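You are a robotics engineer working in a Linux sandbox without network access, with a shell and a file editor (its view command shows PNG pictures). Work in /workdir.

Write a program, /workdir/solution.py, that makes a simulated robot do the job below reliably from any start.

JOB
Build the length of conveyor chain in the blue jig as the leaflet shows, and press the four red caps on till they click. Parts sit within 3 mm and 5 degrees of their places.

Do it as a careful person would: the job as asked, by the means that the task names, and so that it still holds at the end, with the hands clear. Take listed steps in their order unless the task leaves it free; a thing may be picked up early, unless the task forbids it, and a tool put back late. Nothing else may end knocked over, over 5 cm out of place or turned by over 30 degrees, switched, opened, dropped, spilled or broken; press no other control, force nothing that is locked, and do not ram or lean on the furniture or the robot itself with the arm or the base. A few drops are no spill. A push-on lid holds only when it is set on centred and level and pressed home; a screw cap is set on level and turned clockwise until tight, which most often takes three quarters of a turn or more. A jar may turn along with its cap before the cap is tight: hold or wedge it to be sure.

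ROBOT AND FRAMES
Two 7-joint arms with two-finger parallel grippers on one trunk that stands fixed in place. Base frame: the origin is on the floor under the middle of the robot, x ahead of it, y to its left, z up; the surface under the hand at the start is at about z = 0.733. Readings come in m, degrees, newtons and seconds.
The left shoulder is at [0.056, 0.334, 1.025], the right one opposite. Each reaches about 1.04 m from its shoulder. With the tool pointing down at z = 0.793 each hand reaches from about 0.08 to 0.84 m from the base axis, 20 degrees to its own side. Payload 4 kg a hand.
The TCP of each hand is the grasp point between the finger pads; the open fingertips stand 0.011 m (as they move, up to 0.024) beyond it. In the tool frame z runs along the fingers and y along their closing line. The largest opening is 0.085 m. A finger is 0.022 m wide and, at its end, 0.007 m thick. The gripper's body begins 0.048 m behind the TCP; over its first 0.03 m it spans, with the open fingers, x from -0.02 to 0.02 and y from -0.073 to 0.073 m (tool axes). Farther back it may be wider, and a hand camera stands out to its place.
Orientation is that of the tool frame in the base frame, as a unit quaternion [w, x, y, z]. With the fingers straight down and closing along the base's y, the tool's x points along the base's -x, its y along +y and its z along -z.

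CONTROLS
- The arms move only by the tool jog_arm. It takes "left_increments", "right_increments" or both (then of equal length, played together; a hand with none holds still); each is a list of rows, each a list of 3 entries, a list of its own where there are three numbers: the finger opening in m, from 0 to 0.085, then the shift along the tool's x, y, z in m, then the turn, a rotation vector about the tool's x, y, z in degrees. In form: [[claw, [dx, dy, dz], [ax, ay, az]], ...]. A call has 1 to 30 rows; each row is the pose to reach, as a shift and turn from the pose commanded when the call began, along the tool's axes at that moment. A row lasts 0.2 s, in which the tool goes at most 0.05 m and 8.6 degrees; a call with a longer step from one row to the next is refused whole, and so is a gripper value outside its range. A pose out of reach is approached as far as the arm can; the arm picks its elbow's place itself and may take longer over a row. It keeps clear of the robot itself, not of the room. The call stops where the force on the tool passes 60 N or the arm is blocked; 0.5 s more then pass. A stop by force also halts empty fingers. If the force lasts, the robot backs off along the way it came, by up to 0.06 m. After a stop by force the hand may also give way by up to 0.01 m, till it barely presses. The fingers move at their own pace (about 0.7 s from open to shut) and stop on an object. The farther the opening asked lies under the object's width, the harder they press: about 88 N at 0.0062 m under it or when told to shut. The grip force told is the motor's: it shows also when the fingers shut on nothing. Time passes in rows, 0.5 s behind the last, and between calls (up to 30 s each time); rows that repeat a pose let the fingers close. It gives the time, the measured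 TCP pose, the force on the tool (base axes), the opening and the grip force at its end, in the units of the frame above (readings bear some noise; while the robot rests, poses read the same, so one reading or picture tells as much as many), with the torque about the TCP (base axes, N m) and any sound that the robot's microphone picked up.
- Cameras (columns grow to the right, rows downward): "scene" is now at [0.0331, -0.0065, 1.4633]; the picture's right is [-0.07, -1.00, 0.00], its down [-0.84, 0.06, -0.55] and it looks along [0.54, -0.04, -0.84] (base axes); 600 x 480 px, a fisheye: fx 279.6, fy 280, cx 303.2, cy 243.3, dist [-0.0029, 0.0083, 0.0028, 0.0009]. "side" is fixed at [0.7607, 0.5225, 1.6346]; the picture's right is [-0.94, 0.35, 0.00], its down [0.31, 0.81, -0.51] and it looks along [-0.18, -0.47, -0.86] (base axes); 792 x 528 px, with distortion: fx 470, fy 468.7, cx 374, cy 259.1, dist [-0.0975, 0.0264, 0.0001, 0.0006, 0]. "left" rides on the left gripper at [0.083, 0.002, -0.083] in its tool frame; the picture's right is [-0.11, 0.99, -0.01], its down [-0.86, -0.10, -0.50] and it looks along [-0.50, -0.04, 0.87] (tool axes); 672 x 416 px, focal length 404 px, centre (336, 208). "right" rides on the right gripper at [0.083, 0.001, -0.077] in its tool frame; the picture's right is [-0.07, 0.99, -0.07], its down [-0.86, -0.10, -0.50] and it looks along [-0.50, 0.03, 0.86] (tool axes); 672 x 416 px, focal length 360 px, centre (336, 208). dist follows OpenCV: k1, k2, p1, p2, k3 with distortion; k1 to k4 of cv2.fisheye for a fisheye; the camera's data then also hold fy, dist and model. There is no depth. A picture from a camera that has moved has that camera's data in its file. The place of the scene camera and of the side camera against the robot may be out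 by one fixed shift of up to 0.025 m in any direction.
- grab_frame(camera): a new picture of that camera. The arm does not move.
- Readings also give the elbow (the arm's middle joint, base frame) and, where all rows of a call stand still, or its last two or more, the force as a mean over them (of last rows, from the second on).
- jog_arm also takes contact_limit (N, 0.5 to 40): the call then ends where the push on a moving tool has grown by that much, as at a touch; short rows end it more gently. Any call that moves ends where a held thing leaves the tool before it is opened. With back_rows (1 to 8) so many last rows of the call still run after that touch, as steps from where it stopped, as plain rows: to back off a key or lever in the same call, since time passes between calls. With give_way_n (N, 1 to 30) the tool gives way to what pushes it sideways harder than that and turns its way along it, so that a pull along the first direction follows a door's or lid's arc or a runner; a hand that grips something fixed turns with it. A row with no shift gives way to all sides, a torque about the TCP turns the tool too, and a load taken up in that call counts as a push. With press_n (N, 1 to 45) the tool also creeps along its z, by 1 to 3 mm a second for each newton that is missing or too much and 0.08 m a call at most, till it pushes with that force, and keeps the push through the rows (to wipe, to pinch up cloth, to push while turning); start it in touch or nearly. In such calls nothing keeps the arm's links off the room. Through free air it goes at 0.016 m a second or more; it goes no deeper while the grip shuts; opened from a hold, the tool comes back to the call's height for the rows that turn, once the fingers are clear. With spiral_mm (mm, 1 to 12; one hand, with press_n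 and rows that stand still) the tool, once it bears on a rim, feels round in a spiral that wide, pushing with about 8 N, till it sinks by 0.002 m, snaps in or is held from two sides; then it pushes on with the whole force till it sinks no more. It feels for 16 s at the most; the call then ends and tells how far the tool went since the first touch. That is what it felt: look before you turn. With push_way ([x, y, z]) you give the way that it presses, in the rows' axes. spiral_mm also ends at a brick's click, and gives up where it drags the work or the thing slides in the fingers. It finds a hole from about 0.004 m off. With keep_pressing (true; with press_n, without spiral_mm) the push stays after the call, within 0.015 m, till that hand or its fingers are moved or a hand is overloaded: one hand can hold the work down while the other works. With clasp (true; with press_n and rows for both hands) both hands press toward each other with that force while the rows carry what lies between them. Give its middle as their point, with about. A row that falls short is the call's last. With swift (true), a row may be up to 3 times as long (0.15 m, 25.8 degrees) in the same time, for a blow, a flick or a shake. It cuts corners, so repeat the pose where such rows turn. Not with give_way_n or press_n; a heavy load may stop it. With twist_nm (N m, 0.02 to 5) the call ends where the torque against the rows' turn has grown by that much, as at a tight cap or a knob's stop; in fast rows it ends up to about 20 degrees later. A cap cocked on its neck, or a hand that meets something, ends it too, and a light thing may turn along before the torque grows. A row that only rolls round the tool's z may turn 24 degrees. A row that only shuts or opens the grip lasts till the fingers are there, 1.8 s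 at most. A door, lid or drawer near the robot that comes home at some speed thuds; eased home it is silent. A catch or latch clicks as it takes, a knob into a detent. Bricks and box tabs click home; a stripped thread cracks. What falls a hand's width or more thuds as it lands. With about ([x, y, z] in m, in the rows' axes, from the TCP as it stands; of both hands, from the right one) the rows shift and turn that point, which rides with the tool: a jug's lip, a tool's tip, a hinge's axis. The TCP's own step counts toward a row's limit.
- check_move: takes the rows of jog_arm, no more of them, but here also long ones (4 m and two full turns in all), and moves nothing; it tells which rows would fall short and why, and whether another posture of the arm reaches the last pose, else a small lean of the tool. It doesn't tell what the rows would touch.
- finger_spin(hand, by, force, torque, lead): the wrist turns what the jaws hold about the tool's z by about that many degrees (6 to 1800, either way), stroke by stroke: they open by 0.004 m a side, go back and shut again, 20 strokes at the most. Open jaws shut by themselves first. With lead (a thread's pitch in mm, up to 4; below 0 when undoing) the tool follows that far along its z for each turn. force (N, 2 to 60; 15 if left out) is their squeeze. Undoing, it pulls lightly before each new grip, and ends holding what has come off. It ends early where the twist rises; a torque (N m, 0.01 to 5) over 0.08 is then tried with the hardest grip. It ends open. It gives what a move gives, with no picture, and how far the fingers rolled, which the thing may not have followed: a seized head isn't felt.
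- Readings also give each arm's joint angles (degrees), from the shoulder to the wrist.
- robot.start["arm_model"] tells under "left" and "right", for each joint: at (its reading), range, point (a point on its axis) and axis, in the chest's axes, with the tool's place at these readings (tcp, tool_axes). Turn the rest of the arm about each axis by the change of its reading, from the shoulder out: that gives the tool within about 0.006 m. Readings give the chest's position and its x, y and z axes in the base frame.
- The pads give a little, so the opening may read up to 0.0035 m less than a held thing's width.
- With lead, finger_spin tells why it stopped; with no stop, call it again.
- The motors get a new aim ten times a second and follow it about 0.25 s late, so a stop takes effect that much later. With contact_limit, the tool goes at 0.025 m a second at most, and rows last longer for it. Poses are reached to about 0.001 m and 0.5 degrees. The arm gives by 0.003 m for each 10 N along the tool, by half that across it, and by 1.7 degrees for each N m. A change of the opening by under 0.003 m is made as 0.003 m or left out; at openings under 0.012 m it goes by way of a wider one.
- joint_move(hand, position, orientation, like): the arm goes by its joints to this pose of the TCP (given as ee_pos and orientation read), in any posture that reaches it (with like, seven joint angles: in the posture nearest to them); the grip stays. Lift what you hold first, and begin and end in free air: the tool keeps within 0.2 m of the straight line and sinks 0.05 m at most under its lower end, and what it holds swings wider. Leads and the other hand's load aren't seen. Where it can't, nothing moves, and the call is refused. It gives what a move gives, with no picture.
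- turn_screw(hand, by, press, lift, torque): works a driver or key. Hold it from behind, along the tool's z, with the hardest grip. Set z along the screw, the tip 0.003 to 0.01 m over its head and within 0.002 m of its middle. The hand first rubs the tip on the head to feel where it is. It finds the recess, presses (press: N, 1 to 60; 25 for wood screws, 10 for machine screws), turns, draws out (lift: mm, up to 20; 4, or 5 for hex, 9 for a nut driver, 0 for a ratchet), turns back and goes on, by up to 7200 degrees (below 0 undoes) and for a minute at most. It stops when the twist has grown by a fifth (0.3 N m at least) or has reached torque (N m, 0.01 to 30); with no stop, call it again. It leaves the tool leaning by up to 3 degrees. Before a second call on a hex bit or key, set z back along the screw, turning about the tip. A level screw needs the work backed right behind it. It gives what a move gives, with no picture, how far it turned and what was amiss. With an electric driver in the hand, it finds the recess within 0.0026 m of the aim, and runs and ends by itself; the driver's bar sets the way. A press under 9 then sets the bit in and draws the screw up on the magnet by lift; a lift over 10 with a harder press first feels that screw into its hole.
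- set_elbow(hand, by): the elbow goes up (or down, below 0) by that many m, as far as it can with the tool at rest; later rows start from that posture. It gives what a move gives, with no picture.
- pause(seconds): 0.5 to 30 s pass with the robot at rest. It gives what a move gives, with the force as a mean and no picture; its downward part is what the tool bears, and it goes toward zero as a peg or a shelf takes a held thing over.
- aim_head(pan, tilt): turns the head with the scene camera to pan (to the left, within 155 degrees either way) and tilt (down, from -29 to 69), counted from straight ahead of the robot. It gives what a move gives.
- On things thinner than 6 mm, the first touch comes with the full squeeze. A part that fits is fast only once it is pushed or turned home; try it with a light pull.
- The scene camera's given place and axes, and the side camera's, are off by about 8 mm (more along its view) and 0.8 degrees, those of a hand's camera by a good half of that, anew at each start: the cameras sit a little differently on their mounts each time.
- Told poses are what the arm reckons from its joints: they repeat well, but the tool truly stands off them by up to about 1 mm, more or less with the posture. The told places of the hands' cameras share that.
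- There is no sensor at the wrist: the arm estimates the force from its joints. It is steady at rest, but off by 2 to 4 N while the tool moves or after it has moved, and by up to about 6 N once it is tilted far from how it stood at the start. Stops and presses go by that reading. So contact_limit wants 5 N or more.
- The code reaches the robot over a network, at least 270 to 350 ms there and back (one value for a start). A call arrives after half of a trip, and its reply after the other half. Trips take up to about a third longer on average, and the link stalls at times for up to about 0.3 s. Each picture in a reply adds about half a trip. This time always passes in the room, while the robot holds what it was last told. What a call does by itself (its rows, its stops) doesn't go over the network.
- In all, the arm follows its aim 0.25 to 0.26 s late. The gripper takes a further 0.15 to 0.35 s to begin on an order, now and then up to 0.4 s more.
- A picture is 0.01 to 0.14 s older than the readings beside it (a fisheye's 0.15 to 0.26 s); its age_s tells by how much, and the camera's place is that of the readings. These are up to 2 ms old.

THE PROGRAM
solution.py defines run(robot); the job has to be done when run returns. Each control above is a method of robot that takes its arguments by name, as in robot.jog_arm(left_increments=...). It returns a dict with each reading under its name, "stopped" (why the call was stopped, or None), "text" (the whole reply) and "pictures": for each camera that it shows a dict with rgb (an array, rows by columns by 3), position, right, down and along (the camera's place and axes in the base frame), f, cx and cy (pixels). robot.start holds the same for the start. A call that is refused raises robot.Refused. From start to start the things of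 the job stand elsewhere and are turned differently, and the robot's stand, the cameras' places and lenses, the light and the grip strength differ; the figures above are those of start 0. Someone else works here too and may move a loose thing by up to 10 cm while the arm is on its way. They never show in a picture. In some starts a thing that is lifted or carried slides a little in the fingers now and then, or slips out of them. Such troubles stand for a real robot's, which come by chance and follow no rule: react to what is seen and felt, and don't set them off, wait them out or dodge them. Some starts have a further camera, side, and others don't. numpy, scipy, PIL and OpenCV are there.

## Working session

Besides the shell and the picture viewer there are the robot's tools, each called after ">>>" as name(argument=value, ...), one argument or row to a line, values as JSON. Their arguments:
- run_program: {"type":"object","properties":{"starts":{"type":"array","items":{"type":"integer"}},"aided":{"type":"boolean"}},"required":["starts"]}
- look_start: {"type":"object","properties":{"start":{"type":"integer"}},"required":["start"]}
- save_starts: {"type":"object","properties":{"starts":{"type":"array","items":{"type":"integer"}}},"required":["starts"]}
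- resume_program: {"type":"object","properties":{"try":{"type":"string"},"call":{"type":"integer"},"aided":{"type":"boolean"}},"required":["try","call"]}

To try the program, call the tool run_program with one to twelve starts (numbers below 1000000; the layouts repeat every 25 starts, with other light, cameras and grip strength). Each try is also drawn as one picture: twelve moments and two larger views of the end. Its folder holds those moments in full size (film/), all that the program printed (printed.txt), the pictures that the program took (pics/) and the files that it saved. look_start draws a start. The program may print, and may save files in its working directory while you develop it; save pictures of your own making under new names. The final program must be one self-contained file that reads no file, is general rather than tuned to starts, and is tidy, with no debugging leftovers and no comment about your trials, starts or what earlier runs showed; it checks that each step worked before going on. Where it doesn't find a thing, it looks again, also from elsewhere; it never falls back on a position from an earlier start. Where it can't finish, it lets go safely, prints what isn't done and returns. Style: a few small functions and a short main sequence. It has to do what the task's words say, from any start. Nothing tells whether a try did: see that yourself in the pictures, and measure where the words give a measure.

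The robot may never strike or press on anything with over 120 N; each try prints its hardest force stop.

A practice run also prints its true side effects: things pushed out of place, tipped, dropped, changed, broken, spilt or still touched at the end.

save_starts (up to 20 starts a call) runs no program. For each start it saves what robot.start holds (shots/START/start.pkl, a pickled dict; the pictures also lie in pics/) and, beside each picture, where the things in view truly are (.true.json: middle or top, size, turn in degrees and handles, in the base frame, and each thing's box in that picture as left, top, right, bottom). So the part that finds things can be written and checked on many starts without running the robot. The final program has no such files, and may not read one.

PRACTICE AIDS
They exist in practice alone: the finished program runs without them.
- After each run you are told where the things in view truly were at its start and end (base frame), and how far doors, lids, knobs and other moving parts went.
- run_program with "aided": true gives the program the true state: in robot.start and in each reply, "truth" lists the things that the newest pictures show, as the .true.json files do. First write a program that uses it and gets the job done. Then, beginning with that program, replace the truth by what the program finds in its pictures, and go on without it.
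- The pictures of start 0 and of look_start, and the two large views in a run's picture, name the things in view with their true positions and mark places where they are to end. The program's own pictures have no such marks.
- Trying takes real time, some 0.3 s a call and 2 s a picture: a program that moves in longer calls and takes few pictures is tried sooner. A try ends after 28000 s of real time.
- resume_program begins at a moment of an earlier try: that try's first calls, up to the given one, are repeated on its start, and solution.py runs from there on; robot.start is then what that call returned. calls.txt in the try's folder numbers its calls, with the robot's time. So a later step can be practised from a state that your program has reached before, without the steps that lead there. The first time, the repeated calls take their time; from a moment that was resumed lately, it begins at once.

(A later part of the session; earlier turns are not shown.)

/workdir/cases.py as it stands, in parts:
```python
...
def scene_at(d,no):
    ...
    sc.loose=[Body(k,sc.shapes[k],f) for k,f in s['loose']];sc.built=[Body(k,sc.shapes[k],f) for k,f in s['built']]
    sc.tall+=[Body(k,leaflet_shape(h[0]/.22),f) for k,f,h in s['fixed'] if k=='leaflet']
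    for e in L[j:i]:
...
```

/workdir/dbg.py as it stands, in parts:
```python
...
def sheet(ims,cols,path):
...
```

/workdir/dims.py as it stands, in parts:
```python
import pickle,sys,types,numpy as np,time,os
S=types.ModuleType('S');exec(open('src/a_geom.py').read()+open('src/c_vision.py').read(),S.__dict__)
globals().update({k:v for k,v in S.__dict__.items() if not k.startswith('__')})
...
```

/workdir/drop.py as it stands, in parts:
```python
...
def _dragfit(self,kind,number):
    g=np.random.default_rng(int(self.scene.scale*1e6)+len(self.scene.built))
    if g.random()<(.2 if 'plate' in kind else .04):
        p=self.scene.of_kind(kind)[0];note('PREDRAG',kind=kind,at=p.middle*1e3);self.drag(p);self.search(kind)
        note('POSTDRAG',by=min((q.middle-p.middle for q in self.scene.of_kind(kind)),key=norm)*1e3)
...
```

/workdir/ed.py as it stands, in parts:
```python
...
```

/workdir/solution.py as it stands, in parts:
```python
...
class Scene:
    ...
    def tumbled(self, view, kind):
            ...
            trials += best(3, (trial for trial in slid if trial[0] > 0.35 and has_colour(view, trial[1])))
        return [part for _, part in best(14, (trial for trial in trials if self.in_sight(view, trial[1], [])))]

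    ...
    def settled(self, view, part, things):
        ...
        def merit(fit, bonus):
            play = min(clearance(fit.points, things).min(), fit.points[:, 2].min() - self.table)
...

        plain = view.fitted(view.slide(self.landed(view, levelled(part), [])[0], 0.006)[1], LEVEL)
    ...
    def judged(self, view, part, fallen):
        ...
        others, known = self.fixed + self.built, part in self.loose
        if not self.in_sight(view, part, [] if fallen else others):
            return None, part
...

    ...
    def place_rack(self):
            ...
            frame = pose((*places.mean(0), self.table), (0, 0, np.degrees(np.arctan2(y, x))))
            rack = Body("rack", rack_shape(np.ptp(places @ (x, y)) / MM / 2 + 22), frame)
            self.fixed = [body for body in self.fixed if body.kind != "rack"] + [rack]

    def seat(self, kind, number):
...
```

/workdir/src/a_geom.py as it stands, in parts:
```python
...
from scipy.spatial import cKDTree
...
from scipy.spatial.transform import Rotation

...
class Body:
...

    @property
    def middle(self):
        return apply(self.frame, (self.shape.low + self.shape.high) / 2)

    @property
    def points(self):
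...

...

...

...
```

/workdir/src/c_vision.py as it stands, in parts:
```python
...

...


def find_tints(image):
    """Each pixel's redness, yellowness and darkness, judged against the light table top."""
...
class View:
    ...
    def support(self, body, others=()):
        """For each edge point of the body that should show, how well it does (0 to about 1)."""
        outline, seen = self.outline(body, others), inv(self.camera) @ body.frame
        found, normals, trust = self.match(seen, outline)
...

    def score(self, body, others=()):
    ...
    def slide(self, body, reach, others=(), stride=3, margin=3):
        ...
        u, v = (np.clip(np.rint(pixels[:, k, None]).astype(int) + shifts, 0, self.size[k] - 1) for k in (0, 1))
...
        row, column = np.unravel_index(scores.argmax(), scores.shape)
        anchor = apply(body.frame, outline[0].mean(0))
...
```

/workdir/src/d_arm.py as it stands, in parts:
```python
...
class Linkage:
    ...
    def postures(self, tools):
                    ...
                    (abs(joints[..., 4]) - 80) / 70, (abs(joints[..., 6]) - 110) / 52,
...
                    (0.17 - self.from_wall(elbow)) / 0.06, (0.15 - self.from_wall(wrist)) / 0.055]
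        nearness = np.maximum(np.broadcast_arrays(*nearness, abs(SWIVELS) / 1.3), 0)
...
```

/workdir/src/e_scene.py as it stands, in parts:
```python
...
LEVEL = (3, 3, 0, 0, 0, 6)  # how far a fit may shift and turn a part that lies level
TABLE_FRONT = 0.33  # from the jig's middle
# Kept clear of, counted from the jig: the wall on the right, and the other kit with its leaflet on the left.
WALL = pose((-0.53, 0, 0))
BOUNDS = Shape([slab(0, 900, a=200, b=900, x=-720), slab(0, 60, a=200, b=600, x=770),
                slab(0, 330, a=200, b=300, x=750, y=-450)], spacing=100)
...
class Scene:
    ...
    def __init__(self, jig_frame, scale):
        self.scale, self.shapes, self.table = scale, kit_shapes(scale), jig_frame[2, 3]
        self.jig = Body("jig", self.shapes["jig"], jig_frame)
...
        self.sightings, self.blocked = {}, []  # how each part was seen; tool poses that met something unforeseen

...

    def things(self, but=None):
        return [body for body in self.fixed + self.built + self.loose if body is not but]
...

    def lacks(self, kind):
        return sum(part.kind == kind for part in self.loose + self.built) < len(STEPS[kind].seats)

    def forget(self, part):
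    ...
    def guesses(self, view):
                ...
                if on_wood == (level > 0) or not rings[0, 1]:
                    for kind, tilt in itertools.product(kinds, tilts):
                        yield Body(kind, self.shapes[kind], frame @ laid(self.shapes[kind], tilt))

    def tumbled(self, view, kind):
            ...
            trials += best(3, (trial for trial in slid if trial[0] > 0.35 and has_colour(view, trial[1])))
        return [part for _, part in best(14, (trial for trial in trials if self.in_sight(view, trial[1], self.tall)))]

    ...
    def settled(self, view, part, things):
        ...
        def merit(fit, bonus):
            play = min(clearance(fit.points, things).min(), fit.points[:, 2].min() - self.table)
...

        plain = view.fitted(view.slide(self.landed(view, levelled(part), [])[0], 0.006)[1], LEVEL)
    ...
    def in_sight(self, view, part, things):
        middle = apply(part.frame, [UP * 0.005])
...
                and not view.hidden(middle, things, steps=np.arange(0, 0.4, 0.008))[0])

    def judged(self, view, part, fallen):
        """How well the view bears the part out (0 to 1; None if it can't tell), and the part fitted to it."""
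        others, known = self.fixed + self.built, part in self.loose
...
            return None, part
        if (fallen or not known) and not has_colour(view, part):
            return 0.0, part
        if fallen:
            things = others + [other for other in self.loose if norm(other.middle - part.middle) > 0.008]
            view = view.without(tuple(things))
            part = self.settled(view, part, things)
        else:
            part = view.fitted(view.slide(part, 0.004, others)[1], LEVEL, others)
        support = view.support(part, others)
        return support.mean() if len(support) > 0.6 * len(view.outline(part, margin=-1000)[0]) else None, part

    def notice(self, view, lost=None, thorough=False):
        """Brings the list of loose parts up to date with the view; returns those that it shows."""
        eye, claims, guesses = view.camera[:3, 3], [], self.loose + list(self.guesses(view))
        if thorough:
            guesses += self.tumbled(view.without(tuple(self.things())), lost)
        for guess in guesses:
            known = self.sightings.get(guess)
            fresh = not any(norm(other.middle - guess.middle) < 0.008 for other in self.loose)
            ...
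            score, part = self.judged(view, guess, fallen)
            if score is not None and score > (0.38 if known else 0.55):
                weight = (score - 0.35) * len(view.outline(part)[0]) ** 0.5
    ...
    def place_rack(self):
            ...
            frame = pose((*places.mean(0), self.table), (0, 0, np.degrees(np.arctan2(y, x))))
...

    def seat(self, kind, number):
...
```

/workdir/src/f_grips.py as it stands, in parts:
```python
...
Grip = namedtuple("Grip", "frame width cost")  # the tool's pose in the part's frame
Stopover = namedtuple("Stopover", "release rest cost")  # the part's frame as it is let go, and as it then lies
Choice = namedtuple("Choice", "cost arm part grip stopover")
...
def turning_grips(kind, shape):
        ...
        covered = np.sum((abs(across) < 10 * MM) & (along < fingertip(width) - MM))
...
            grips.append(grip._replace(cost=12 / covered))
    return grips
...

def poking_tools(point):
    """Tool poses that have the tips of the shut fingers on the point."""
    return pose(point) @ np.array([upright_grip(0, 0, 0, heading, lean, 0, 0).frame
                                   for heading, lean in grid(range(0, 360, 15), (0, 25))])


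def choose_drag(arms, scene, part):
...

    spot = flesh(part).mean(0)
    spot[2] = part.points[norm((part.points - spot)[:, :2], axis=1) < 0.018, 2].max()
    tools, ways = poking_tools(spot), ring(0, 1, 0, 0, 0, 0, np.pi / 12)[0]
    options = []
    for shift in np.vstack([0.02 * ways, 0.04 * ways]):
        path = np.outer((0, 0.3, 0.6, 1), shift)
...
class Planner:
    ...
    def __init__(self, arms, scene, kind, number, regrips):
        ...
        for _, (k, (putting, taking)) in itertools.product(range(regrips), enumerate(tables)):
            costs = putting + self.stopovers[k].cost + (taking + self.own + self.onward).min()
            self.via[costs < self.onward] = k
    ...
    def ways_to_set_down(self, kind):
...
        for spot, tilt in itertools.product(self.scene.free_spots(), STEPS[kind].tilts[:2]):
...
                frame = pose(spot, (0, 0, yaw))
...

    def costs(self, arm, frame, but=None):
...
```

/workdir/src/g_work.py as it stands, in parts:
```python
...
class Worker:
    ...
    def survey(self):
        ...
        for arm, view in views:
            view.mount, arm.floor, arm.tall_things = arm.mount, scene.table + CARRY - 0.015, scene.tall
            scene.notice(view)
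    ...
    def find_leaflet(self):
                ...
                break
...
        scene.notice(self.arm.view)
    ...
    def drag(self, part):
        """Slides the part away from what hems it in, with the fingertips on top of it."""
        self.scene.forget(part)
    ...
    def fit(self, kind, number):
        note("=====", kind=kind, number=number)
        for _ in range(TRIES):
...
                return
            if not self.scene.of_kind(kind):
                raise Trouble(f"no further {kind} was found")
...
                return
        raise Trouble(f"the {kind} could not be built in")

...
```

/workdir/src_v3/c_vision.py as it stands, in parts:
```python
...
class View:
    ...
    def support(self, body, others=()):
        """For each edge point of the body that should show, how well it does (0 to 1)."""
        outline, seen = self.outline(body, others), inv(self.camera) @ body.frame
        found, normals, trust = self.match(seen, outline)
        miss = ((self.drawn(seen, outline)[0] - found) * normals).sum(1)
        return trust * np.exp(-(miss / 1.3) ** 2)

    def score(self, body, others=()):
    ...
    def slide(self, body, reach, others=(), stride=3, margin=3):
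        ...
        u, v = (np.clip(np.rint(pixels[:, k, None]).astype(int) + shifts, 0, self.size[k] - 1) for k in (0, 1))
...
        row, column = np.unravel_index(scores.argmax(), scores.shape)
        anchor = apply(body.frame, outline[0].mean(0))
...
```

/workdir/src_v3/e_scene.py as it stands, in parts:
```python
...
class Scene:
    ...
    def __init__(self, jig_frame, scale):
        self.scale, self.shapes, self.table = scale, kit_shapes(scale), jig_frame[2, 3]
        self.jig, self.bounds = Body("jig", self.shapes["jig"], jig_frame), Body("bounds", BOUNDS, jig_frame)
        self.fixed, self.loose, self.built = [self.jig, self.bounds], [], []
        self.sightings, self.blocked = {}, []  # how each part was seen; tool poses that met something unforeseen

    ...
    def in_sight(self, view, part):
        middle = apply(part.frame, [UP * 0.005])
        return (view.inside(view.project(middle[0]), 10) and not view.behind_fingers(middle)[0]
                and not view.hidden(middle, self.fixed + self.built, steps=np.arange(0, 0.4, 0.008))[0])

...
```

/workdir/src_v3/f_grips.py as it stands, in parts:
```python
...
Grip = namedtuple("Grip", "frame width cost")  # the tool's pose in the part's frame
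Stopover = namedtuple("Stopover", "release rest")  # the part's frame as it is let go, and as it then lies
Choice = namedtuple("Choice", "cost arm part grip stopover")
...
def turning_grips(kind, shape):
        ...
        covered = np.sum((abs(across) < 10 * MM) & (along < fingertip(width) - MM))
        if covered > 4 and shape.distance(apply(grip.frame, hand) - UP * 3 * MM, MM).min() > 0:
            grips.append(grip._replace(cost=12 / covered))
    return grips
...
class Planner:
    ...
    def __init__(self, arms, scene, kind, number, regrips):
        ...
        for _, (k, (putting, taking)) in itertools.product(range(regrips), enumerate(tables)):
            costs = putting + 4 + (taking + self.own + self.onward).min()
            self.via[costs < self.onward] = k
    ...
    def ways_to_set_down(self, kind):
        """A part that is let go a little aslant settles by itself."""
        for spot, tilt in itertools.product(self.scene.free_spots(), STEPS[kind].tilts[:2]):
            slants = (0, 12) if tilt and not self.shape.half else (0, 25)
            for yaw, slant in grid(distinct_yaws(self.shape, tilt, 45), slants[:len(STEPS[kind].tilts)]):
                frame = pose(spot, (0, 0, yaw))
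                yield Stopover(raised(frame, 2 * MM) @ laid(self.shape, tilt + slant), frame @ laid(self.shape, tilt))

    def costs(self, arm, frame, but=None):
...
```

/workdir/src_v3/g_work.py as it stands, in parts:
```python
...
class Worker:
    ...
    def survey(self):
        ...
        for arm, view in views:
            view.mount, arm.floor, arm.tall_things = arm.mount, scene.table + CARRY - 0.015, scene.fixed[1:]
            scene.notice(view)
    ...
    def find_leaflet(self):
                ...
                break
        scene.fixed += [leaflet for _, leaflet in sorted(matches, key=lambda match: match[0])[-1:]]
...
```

View /workdir/v/show.png

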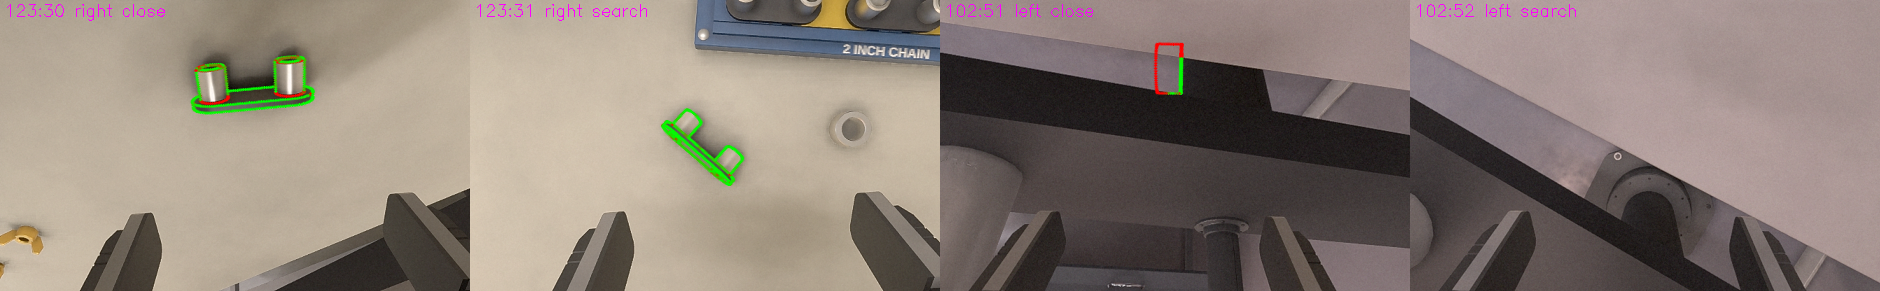

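```bash
cd /workdir && python3 - <<'E'
from ed import *
sub('src/a_geom.py','from scipy.spatial.transform','from scipy.spatial.distance import cdist\nfrom scipy.spatial.transform')
sub('src/c_vision.py','def find_tints(','''def evenly(pixels):
    """Weights, 1 on average, that keep edges from counting twice where they fall together in the picture."""
    weights = 1 / np.exp(-cdist(pixels, pixels, "sqeuclidean") / 25).sum(1)
    return weights * len(weights) / (weights.sum() or 1)


def find_tints(''',
'''        miss = ((self.drawn(seen, outline)[0] - found) * normals).sum(1)
        return trust * np.exp(-(miss / 1.3) ** 2)
''','''        pixels = self.drawn(seen, outline)[0]
        return evenly(pixels) * trust * np.exp(-(((pixels - found) * normals).sum(1) / 1.3) ** 2)
''','''        scores = self.maps()[bins_of(angles)[:, None, None], v[:, :, None], u[:, None, :]].mean(0)
''','''        hits = self.maps()[bins_of(angles)[:, None, None], v[:, :, None], u[:, None, :]]
        scores = np.tensordot(np.float32(evenly(pixels) / len(pixels)), hits, 1)
''','how well it does (0 to 1).','how well it does (0 to about 1).')
sub('src/e_scene.py','self.in_sight(view, trial[1], [])','self.in_sight(view, trial[1], self.tall)',
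'[] if fallen else others','self.tall if fallen else others',
'''        self.fixed, self.loose, self.built = [self.jig, self.bounds], [], []
''','''        self.tall, self.racks, self.loose, self.built = [Body("bounds", BOUNDS, jig_frame)], [], [], []
''','''        self.jig, self.bounds = Body("jig", self.shapes["jig"], jig_frame), Body("bounds", BOUNDS, jig_frame)
''','''        self.jig = Body("jig", self.shapes["jig"], jig_frame)
''','''    def things(''','''    @property
    def fixed(self):
        return [self.jig] + self.tall + self.racks

    def things(''','''            rack = Body("rack", rack_shape(np.ptp(places @ (x, y)) / MM / 2 + 22), frame)
            self.fixed = [body for body in self.fixed if body.kind != "rack"] + [rack]
''','''            self.racks = [Body("rack", rack_shape(np.ptp(places @ (x, y)) / MM / 2 + 22), frame)]
''','''        return (view.inside(view.project(middle[0]), 10) and not view.behind_fingers(middle)[0]
''','''        return (apply(inv(self.jig.frame), part.middle)[1] < TABLE_FRONT
                and view.inside(view.project(middle[0]), 10) and not view.behind_fingers(middle)[0]
''','''            return (view.score(fit) + bonus) * (-3.3 * MM < play < 2 * MM), fit
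''','''            edge_on = "plate" in fit.kind and abs(unit(fit.middle - view.camera[:3, 3]) @ fit.frame[:3, 2]) < 0.5
            return (view.score(fit) + bonus) * (-3.3 * MM < play < 2 * MM and not edge_on), fit
''','WALL = pose((-0.53, 0, 0))\n','WALL = pose((-0.53, 0, 0))\n','# Kept clear of, counted','TABLE_FRONT = 0.33  # from the jig\'s middle\n# Kept clear of, counted')
sub('src/g_work.py','scene.fixed[1:]','scene.tall','scene.fixed += [leaflet for _, leaflet in sorted(matches, key=lambda match: match[0])[-1:]]','scene.tall += [leaflet for _, leaflet in best(1, matches)]',
'''            if not self.scene.of_kind(kind):
                raise Trouble(f"no further {kind} was found")
            if self.attempt(kind, number) or (not self.search(kind) and self.seated(kind, number, felt=False)):
                return
''','''            if not self.search(kind) and self.seated(kind, number, felt=False):
                return
            if not self.scene.of_kind(kind):
                raise Trouble(f"no further {kind} was found")
            if self.attempt(kind, number):
                return
''')
sub('src/f_grips.py','''        if covered > 4 and shape.distance(apply(grip.frame, hand) - UP * 3 * MM, MM).min() > 0:
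''','''        lowered = apply(grip.frame, hand)[:, None] - np.outer((0, 1.5, 3), UP * MM)
        if covered > 4 and shape.distance(lowered, MM).min() > 0:
''','"release rest")','"release rest cost")','costs = putting + 4 + (taking','costs = putting + self.stopovers[k].cost + (taking',
'''        """A part that is let go a little aslant settles by itself."""''','''        """A part that is let go aslant settles by itself; a round one may roll off if it is left on its side."""''',
'''            slants = (0, 12) if tilt and not self.shape.half else (0, 25)
            for yaw, slant in grid(distinct_yaws(self.shape, tilt, 45), slants[:len(STEPS[kind].tilts)]):
                frame = pose(spot, (0, 0, yaw))
                yield Stopover(raised(frame, 2 * MM) @ laid(self.shape, tilt + slant), frame @ laid(self.shape, tilt))
''','''            slants = (0,) if "plate" in kind else (0, 25) if "link" in kind else (0, 12) if tilt else (0, 25, 42)
            for yaw, slant in grid(distinct_yaws(self.shape, tilt, 45), slants):
                frame = pose(spot, (0, 0, yaw))
                yield Stopover(raised(frame, 2 * MM) @ laid(self.shape, tilt + slant), frame @ laid(self.shape, tilt),
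                               4 + (slant / 35) ** 2 + 4 * (tilt == 90))
''')
sub('src/d_arm.py','''(0.32 - norm(elbow - self.head, axis=-1)) / 0.09,
''','''(0.32 - norm(elbow - self.head, axis=-1)) / 0.09, (0.26 - tools[..., 0, 3]) / 0.1,
''')
sub('cases.py','sc.fixed+=[Body(k,leaflet','sc.tall+=[Body(k,leaflet')
E
grep -n "bounds" src/*.py | cut -c1-150; cat > t24.py <<'E'
# t24.py half: thorough search in many views; every new claim with its score
from cases import *
R=[];C=[]
for d,kinds in (('100',[45,49,50,60,66,68]),('102',[39,42,43,52,53,55,57]),('103',[30,33,44,47,57,63,65]),('105',[39,43,44,60,64]),('106',[47,50,53,55,59,64,72,73,75,80,82]),('107',[48,50,60,61,72,73,78,85,106,111]),('112',[15]),('113',[94,95,109,110]),('109',[48,75]),('111',[62,63])):
    C+=[('017_start'+d,n) for n in kinds]
C+=[('014_start17',49),('014_start15',82),('014_start19',73),('013_start9',73),('014_start20',38),('014_start20',18)]
for d,no in C[int(sys.argv[1])::2]:
    sc,kind=scene_at(d,no);(v,),_=run_views(d,[no]);first=[e for e in run_log(d) if e['t']=='state'][0]['loose']
    sc.loose=[p for p in sc.loose if any(norm(p.frame[:3,3]-f[:3,3])<.006 for _,f in first)];old=list(sc.loose);T={};j=S.Scene.judged
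    def jj(self,view,part,fallen):
        s,p=j(self,view,part,fallen)
        if fallen and s: T[p]=s;s+=.1
        return s,p
    S.Scene.judged=jj;sc.notice(v,kind,True);S.Scene.judged=j
    for p in sc.of_kind(kind):
        if p in T:
            u=np.clip(v.project(p.middle),52,v.size-53).astype(int)
            R.append((T[p],dbg.overlay(S,v,[p],z=1.5,box=(*u,50),text='%s:%d t%d %.2f'%(d[9:],no,tilt_of(p.frame),T[p]))))
pickle.dump(R,open(f'v/r{sys.argv[1]}.pkl','wb'))
E
cat > t24.sh <<'E'
export OMP_NUM_THREADS=1 OPENBLAS_NUM_THREADS=1; (python3 t24.py 0 2>&1 | tail -4 &  python3 t24.py 1 2>&1 | tail -4; wait); python3 -c "
import pickle,dbg
R=sorted(sum((pickle.load(open(f'v/r{k}.pkl','rb')) for k in (0,1)),[]),key=lambda r:-r[0]);print(len(R));dbg.sheet([r[1] for r in R[:50]],10,'v/show.png')"
E
time bash t24.sh
```

```text
src/e_scene.py:113:        self.tall, self.racks, self.loose, self.built = [Body("bounds", BOUNDS, jig_frame)], [], [], []
src/g_work.py:49:            arm.linkage.wall, arm.tall_things = frame @ WALL, [Body("bounds", BOUNDS, frame)]
71
real	2m10.382s
user	3m52.984s
sys	0m0.408s
```

View /workdir/v/show.png

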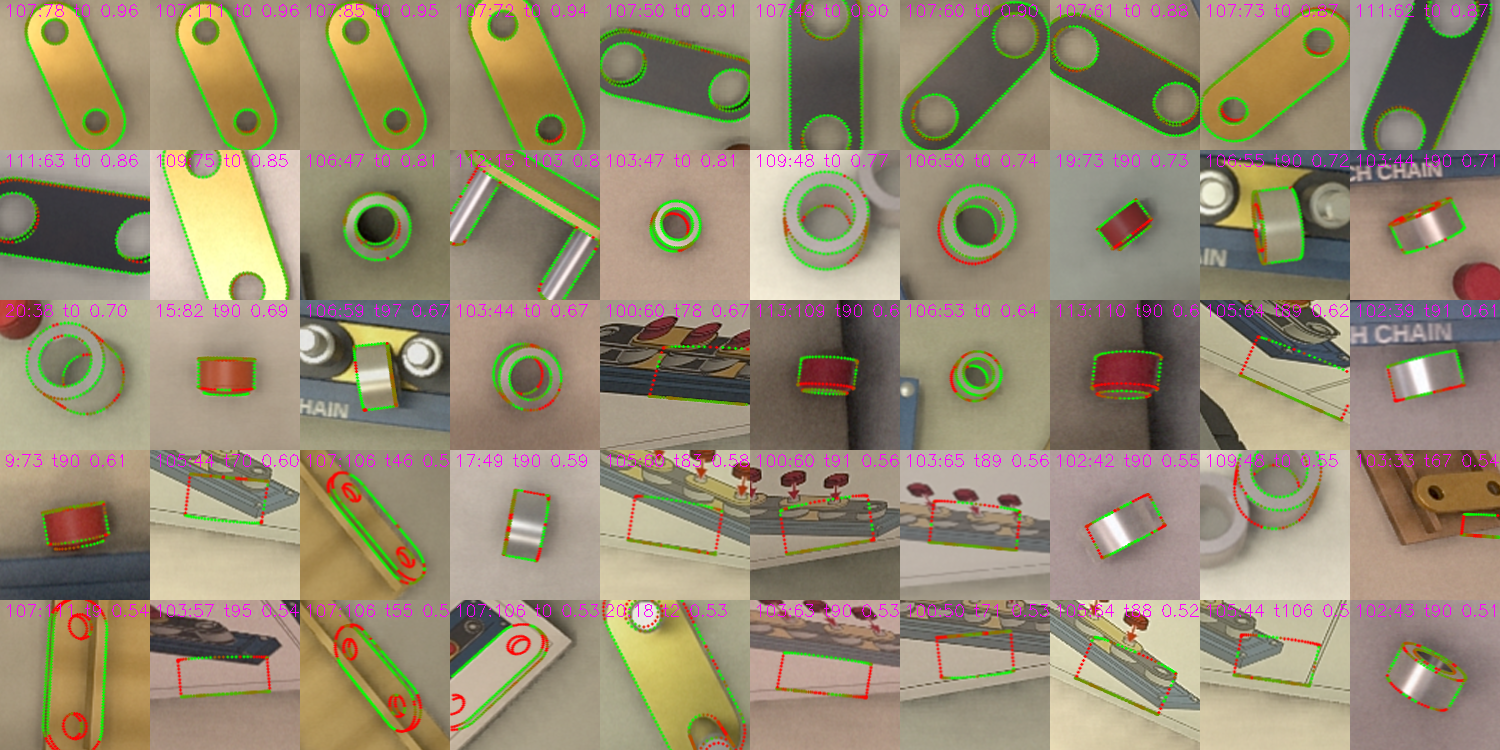

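```bash
cd /workdir && python3 - <<'E'
from ed import *
between('src/e_scene.py','    def judged(','    def notice(','''    def judged(self, view, part, fallen):
        """How well the view bears the part out (0 to 1; None if it can't tell), and the part fitted to it."""
        others, doubt = self.fixed + self.built, 0
        if not self.in_sight(view, part, self.tall if fallen else others):
            return None, part
        if (fallen or part not in self.loose) and not has_colour(view, part):
            return 0.0, part
        if fallen:
            things = others + [other for other in self.loose if norm(other.middle - part.middle) > 0.008]
            view = view.without(tuple(things))
            part = self.settled(view, part, things)
            on_leaflet = view.hidden(view.on_level(view.project(flesh(part)), self.table + MM), self.tall).mean() > 0.2
            doubt = 0.06 * (norm(levelled(part).frame - part.frame) > 0.1) + 0.2 * on_leaflet
        else:
            part = view.fitted(view.slide(part, 0.004, others)[1], LEVEL, others)
        support = view.support(part, others)
        return support.mean() - doubt if len(support) > 0.6 * len(view.outline(part, margin=-1000)[0]) else None, part

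''')
sub('src/e_scene.py','''                    for kind, tilt in itertools.product(kinds, tilts):
                        yield''','''                    for kind, tilt in itertools.product(filter(self.wanted, kinds), tilts):
                        yield''','''    def lacks(self, kind):
        return sum(part.kind == kind for part in self.loose + self.built) < len(STEPS[kind].seats)
''','''    def wanted(self, kind):
        return len(STEPS[kind].seats) - sum(part.kind == kind for part in self.built)

    def lacks(self, kind):
        return len(self.of_kind(kind)) < self.wanted(kind)
''','''guesses = view.camera[:3, 3], [], self.loose + list(self.guesses(view))
''','''guesses = view.camera[:3, 3], [], self.loose + list(self.guesses(view))
''','''        for guess in guesses:
            known''','''        for guess in (guess for guess in guesses if self.wanted(guess.kind)):
            known''','itertools.product(filter(self.wanted, kinds), tilts)','itertools.product(kinds, tilts)')
E
sed -i 's/R\[:50\]/R[12:42]/' t24.sh; bash t24.sh; cat t12.py
```

```text
39
from load import *
from collections import Counter
KN={'chain roller':'roller','retaining cap':'cap'}
for d in sys.argv[1:]:
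    V,c=run_views(d,range(14));st=int(d.split('start')[1])
    W=Scene(c['jig'],c['scale']);s,lf=W.find_leaflet(V[13]);W.fixed.append(lf);t1=time.time();T=truth(st)
    for v in V[13:]+V[:13]: W.notice(v)
    t2=time.time()
    miss=[t['name'] for t in T if not any(b.kind==KN.get(t['name'],t['name']) and norm(b.frame[:2,3]-t['centre'][:2])<.006 for b in W.loose)]
    cn=Counter(b.kind for b in W.loose);print(st,round(s,2),[cn[k] for k in STEPS],'miss',miss,'tilts',[round(tilt_of(b.frame)) for b in W.loose if tilt_of(b.frame)>1],round((t2-t1)/10,2))
```

View /workdir/v/show.png

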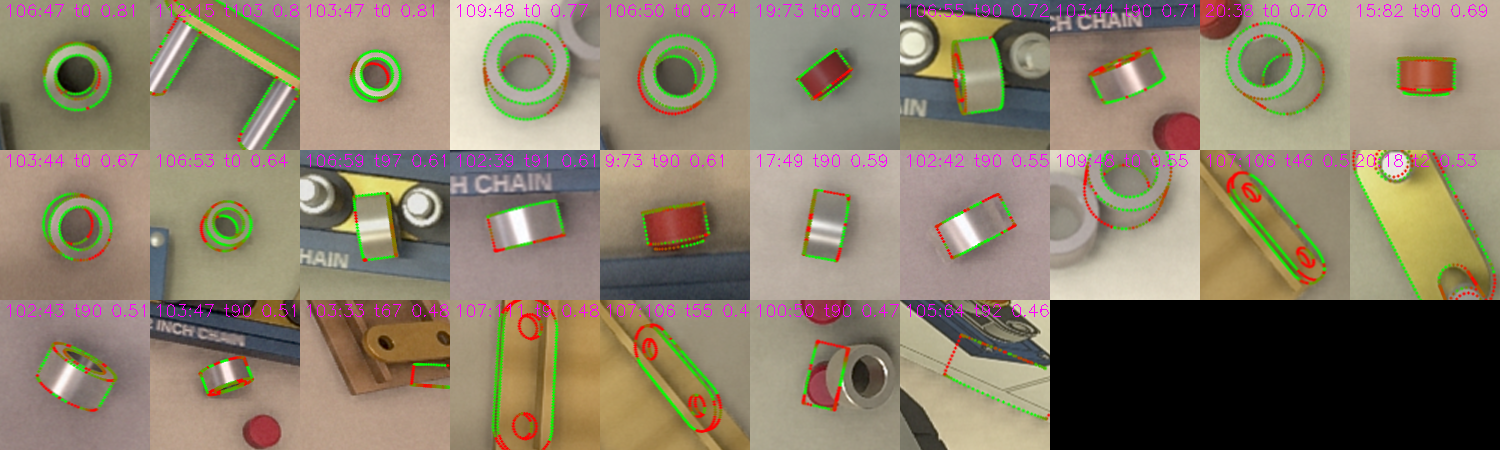

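```bash
cd /workdir && python3 - <<'E'
from ed import *
sub('src/e_scene.py','score > (0.38 if known else 0.55):','score > (0.38 if known else 0.5 if fallen and not part.shape.half else 0.55):')
E
cat > t12.py <<'E'
from load import *
from collections import Counter
for f in sorted(glob.glob('runs/01[3-9]_*/log.pkl'))[int(sys.argv[1])::2]:
    d=f.split('/')[1];L=run_log(d);st=[e for e in L if e['t']=='state']
    if not st: continue
    V,c=run_views(d,range(14));sh=kit_shapes(c['scale'])
    W=Scene(c['jig'],c['scale']);s,lf=W.find_leaflet(V[13]);W.tall.append(lf);T=[Body(k,sh[k],f) for k,f in st[0]['loose']];sc=np.zeros(len(T))
    for v in V[13:]+V[:13]:
        for p in W.notice(v):
            k=np.argmin([norm(t.middle-p.middle) for t in T]);sc[k]=max(sc[k],v.score(p,W.fixed)*(T[k].kind==p.kind))
    miss=[t.kind for t in T if not any(b.kind==t.kind and norm(b.middle-t.middle)<.006 for b in W.loose)]
    cn=Counter(b.kind for b in W.loose);N=[cn[k] for k in STEPS];tl=[round(tilt_of(b.frame)) for b in W.loose if tilt_of(b.frame)>1]
    lo={}
    for tag in('close','held','check'):
        E=[e for e in L if e['t']=='note' and e['tag']==tag and e['bodies'] and tilt_of(e['bodies'][0][1])<8]
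        old={int(l.split(' v')[1].split()[0]):float(l.split('sup ')[1].split()[0]) for l in open(f[:-7]+'notes.txt') if l.startswith(tag) and 'sup 0' in l}
        e=min(E,key=lambda e:old.get(e['no'],1));(v,),_=run_views(d,[e['no']]);v.tool=e['tool'];B=[Body(k,sh[k],f) for k,f in e['bodies']];lo[tag]=round(100*v.score(B[0],B[1:]))
    print(d[9:],round(100*s),round(100*sc.min()),*lo.values(),*([N,miss,tl] if N!=[2,3,6,3,2,4] or miss or tl else []),end=' | ',flush=True)
E
export OMP_NUM_THREADS=1 OPENBLAS_NUM_THREADS=1; (timeout 570 python3 t12.py 0 > v/o0.txt 2>&1 &  timeout 570 python3 t12.py 1 > v/o1.txt 2>&1; wait); cat v/o0.txt v/o1.txt | tail
```

```text
1 87 71 75 63 58 | 12 90 0 56 58 56 [2, 3, 6, 3, 2, 4] ['outer plate'] [] | 21 88 79 72 69 66 | 5 0 0 72 68 65 [2, 3, 6, 3, 2, 4] ['outer plate'] [] | 7 0 66 70 62 56 | 15 87 58 71 65 57 | 17 84 77 62 61 56 | 19 87 74 74 62 63 | 22 87 79 65 66 5 | 24 58 71 50 50 63 | 28 85 79 81 79 86 | 33 92 74 67 63 62 | 39 89 79 73 70 62 | 41 89 70 70 62 53 | 45 84 67 60 57 55 | 48 88 74 66 68 60 [2, 3, 6, 3, 2, 4] [] [180] | 101 84 68 69 62 65 | 103 85 76 66 64 68 | 106 86 75 62 69 65 | 109 86 68 58 57 62 | 112 91 75 80 73 86 | 123 89 68 72 60 63 | 11 85 77 69 63 57 | 13 87 62 60 53 53 | 2 89 80 75 68 62 | 3 49 0 61 59 60 [2, 1, 5, 3, 2, 4] ['bush link', 'bush link', 'roller'] [] | 6 0 80 72 66 57 | 9 84 59 42 48 43 | 16 86 71 52 66 23 | 18 92 75 64 64 63 | 20 87 65 64 59 35 | 23 89 72 66 68 57 | 25 87 68 65 69 60 | 29 86 73 58 59 48 | 35 90 77 65 60 61 | 40 85 66 60 59 60 | 42 89 76 70 65 60 | 47 87 71 67 60 61 | 100 89 71 38 69 69 [2, 3, 6, 3, 2, 4] [] [180] | 102 87 77 51 59 61 | 105 90 68 72 66 66 | 107 78 78 68 64 62 | 111 87 72 56 60 56 | 113 86 0 66 60 62 [2, 3, 5, 3, 2, 4] ['roller'] [] | 
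```

```bash
cd /workdir && python3 - <<'E'
from ed import *
sub('src/g_work.py','''        for _ in range(TRIES):
            if not self.search(kind) and self.seated(kind, number, felt=False):
                return
''','''        for retry in range(TRIES):
            missing = (retry or not self.scene.of_kind(kind)) and not self.search(kind)
            if missing and self.seated(kind, number, felt=False):
                return
''')
E
grep -h "^PREDRAG\|^POSTDRAG" runs/017_*/notes.txt | cut -c1-50 | paste -s; sed -n '/^PREDRAG/,/^POSTDRAG/p' runs/017_start109/notes.txt | ./short.sh 220 | sed -n 5,9p; ./build.sh dev.py drop.py
```

```text
PREDRAG kind=roller at=[947.22, -316.97, 732.79]	PREDRAG kind=pin link at=[815.82, 172.97, 744.34]	POSTDRAG by=[16.93, 12.04, 0.01]	PREDRAG kind=outer plate at=[681.22, -118.55, 733.	POSTDRAG by=[-0.18, -0.36, 0.0]	PREDRAG kind=outer plate at=[534.43, -305.93, 748.	POSTDRAG by=[20.04, 2.52, 0.0]	PREDRAG kind=cap at=[795.6, 261.66, 744.21]	POSTDRAG by=[21.03, 0.69, -0.01]
  499 jog r 1369.8 [.6812,-.1188,.7797] H-0 L0 R-0 g0.0 F [.8,-1.2,1.2] cl=10
  500 jog r 1375.1 [.6808,-.1185,.7596] H-0 L0 R-0 g0.0 F [.7,-2.4,.5] cl=6 TOUCH r22
  501 jog r 1377.6 [.689,-.1306,.7595] H0 L0 R-1 g0.0 F [-3.0,5.0,10.1] press_n=10
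  502 joi r 1378.8 [.689,-.1313,.7596] H0 L-0 R-1 g0.0 F [.4,.2,.7]
  503 jog r 1381.7 [.6889,-.1307,.8503] H0 L0 R-0 g0.0 F [1.4,-1.6,.1]
1596 lines
```

```bash
cd /workdir && python3 - <<'E'
from ed import *
sub('src/f_grips.py','''def poking_tools(point):
    """Tool poses that have the tips of the shut fingers on the point."""
    return pose(point) @ np.array([upright_grip(0, 0, 0, heading, lean, 0, 0).frame
                                   for heading, lean in grid(range(0, 360, 15), (0, 25))])
''','''def poking_tools(point, leans=(0, 25), roll=0):
    """Tool poses that have the tips of the shut fingers on the point; with a roll, only their lowest corner."""
    return np.array([pose(point) @ upright_grip(0, 0, 0, heading, lean, roll, 0).frame @ pose((0, -0.3 * roll * MM, 0))
                     for heading, lean in grid(range(0, 360, 15), leans)])


def dragging_tools(part):
    """A plate is hooked by a hole; other parts are taken along by their tops."""
    if "plate" in part.kind:
        return np.vstack([poking_tools(apply(part.frame, (k * part.shape.half, 0, 0.004)), [40], 15) for k in BOTH])
    x, y, _ = flesh(part).mean(0)
    return poking_tools((x, y, part.points[norm(part.points[:, :2] - (x, y), axis=1) < 0.018, 2].max()))
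''','''    spot = flesh(part).mean(0)
    spot[2] = part.points[norm((part.points - spot)[:, :2], axis=1) < 0.018, 2].max()
    tools, ways = poking_tools(spot), ring(0, 1, 0, 0, 0, 0, np.pi / 12)[0]
    options = []
''','''    tools, ways, options = dragging_tools(part), ring(0, 1, 0, 0, 0, 0, np.pi / 12)[0], []
''')
sub('src/g_work.py','"""Slides the part away from what hems it in, with the fingertips on top of it."""','"""Slides the part away from what hems it in."""')
sub('drop.py',"p=self.scene.of_kind(kind)[0];","p=min(self.scene.of_kind(kind),key=lambda p:p.middle[0]);","if g.random()<(.2 if 'plate' in kind else .04):","if g.random()<(.2 if 'plate' in kind else .02) and self.scene.of_kind(kind):")
E
./build.sh dev.py drop.py
```

```text
1601 lines
```

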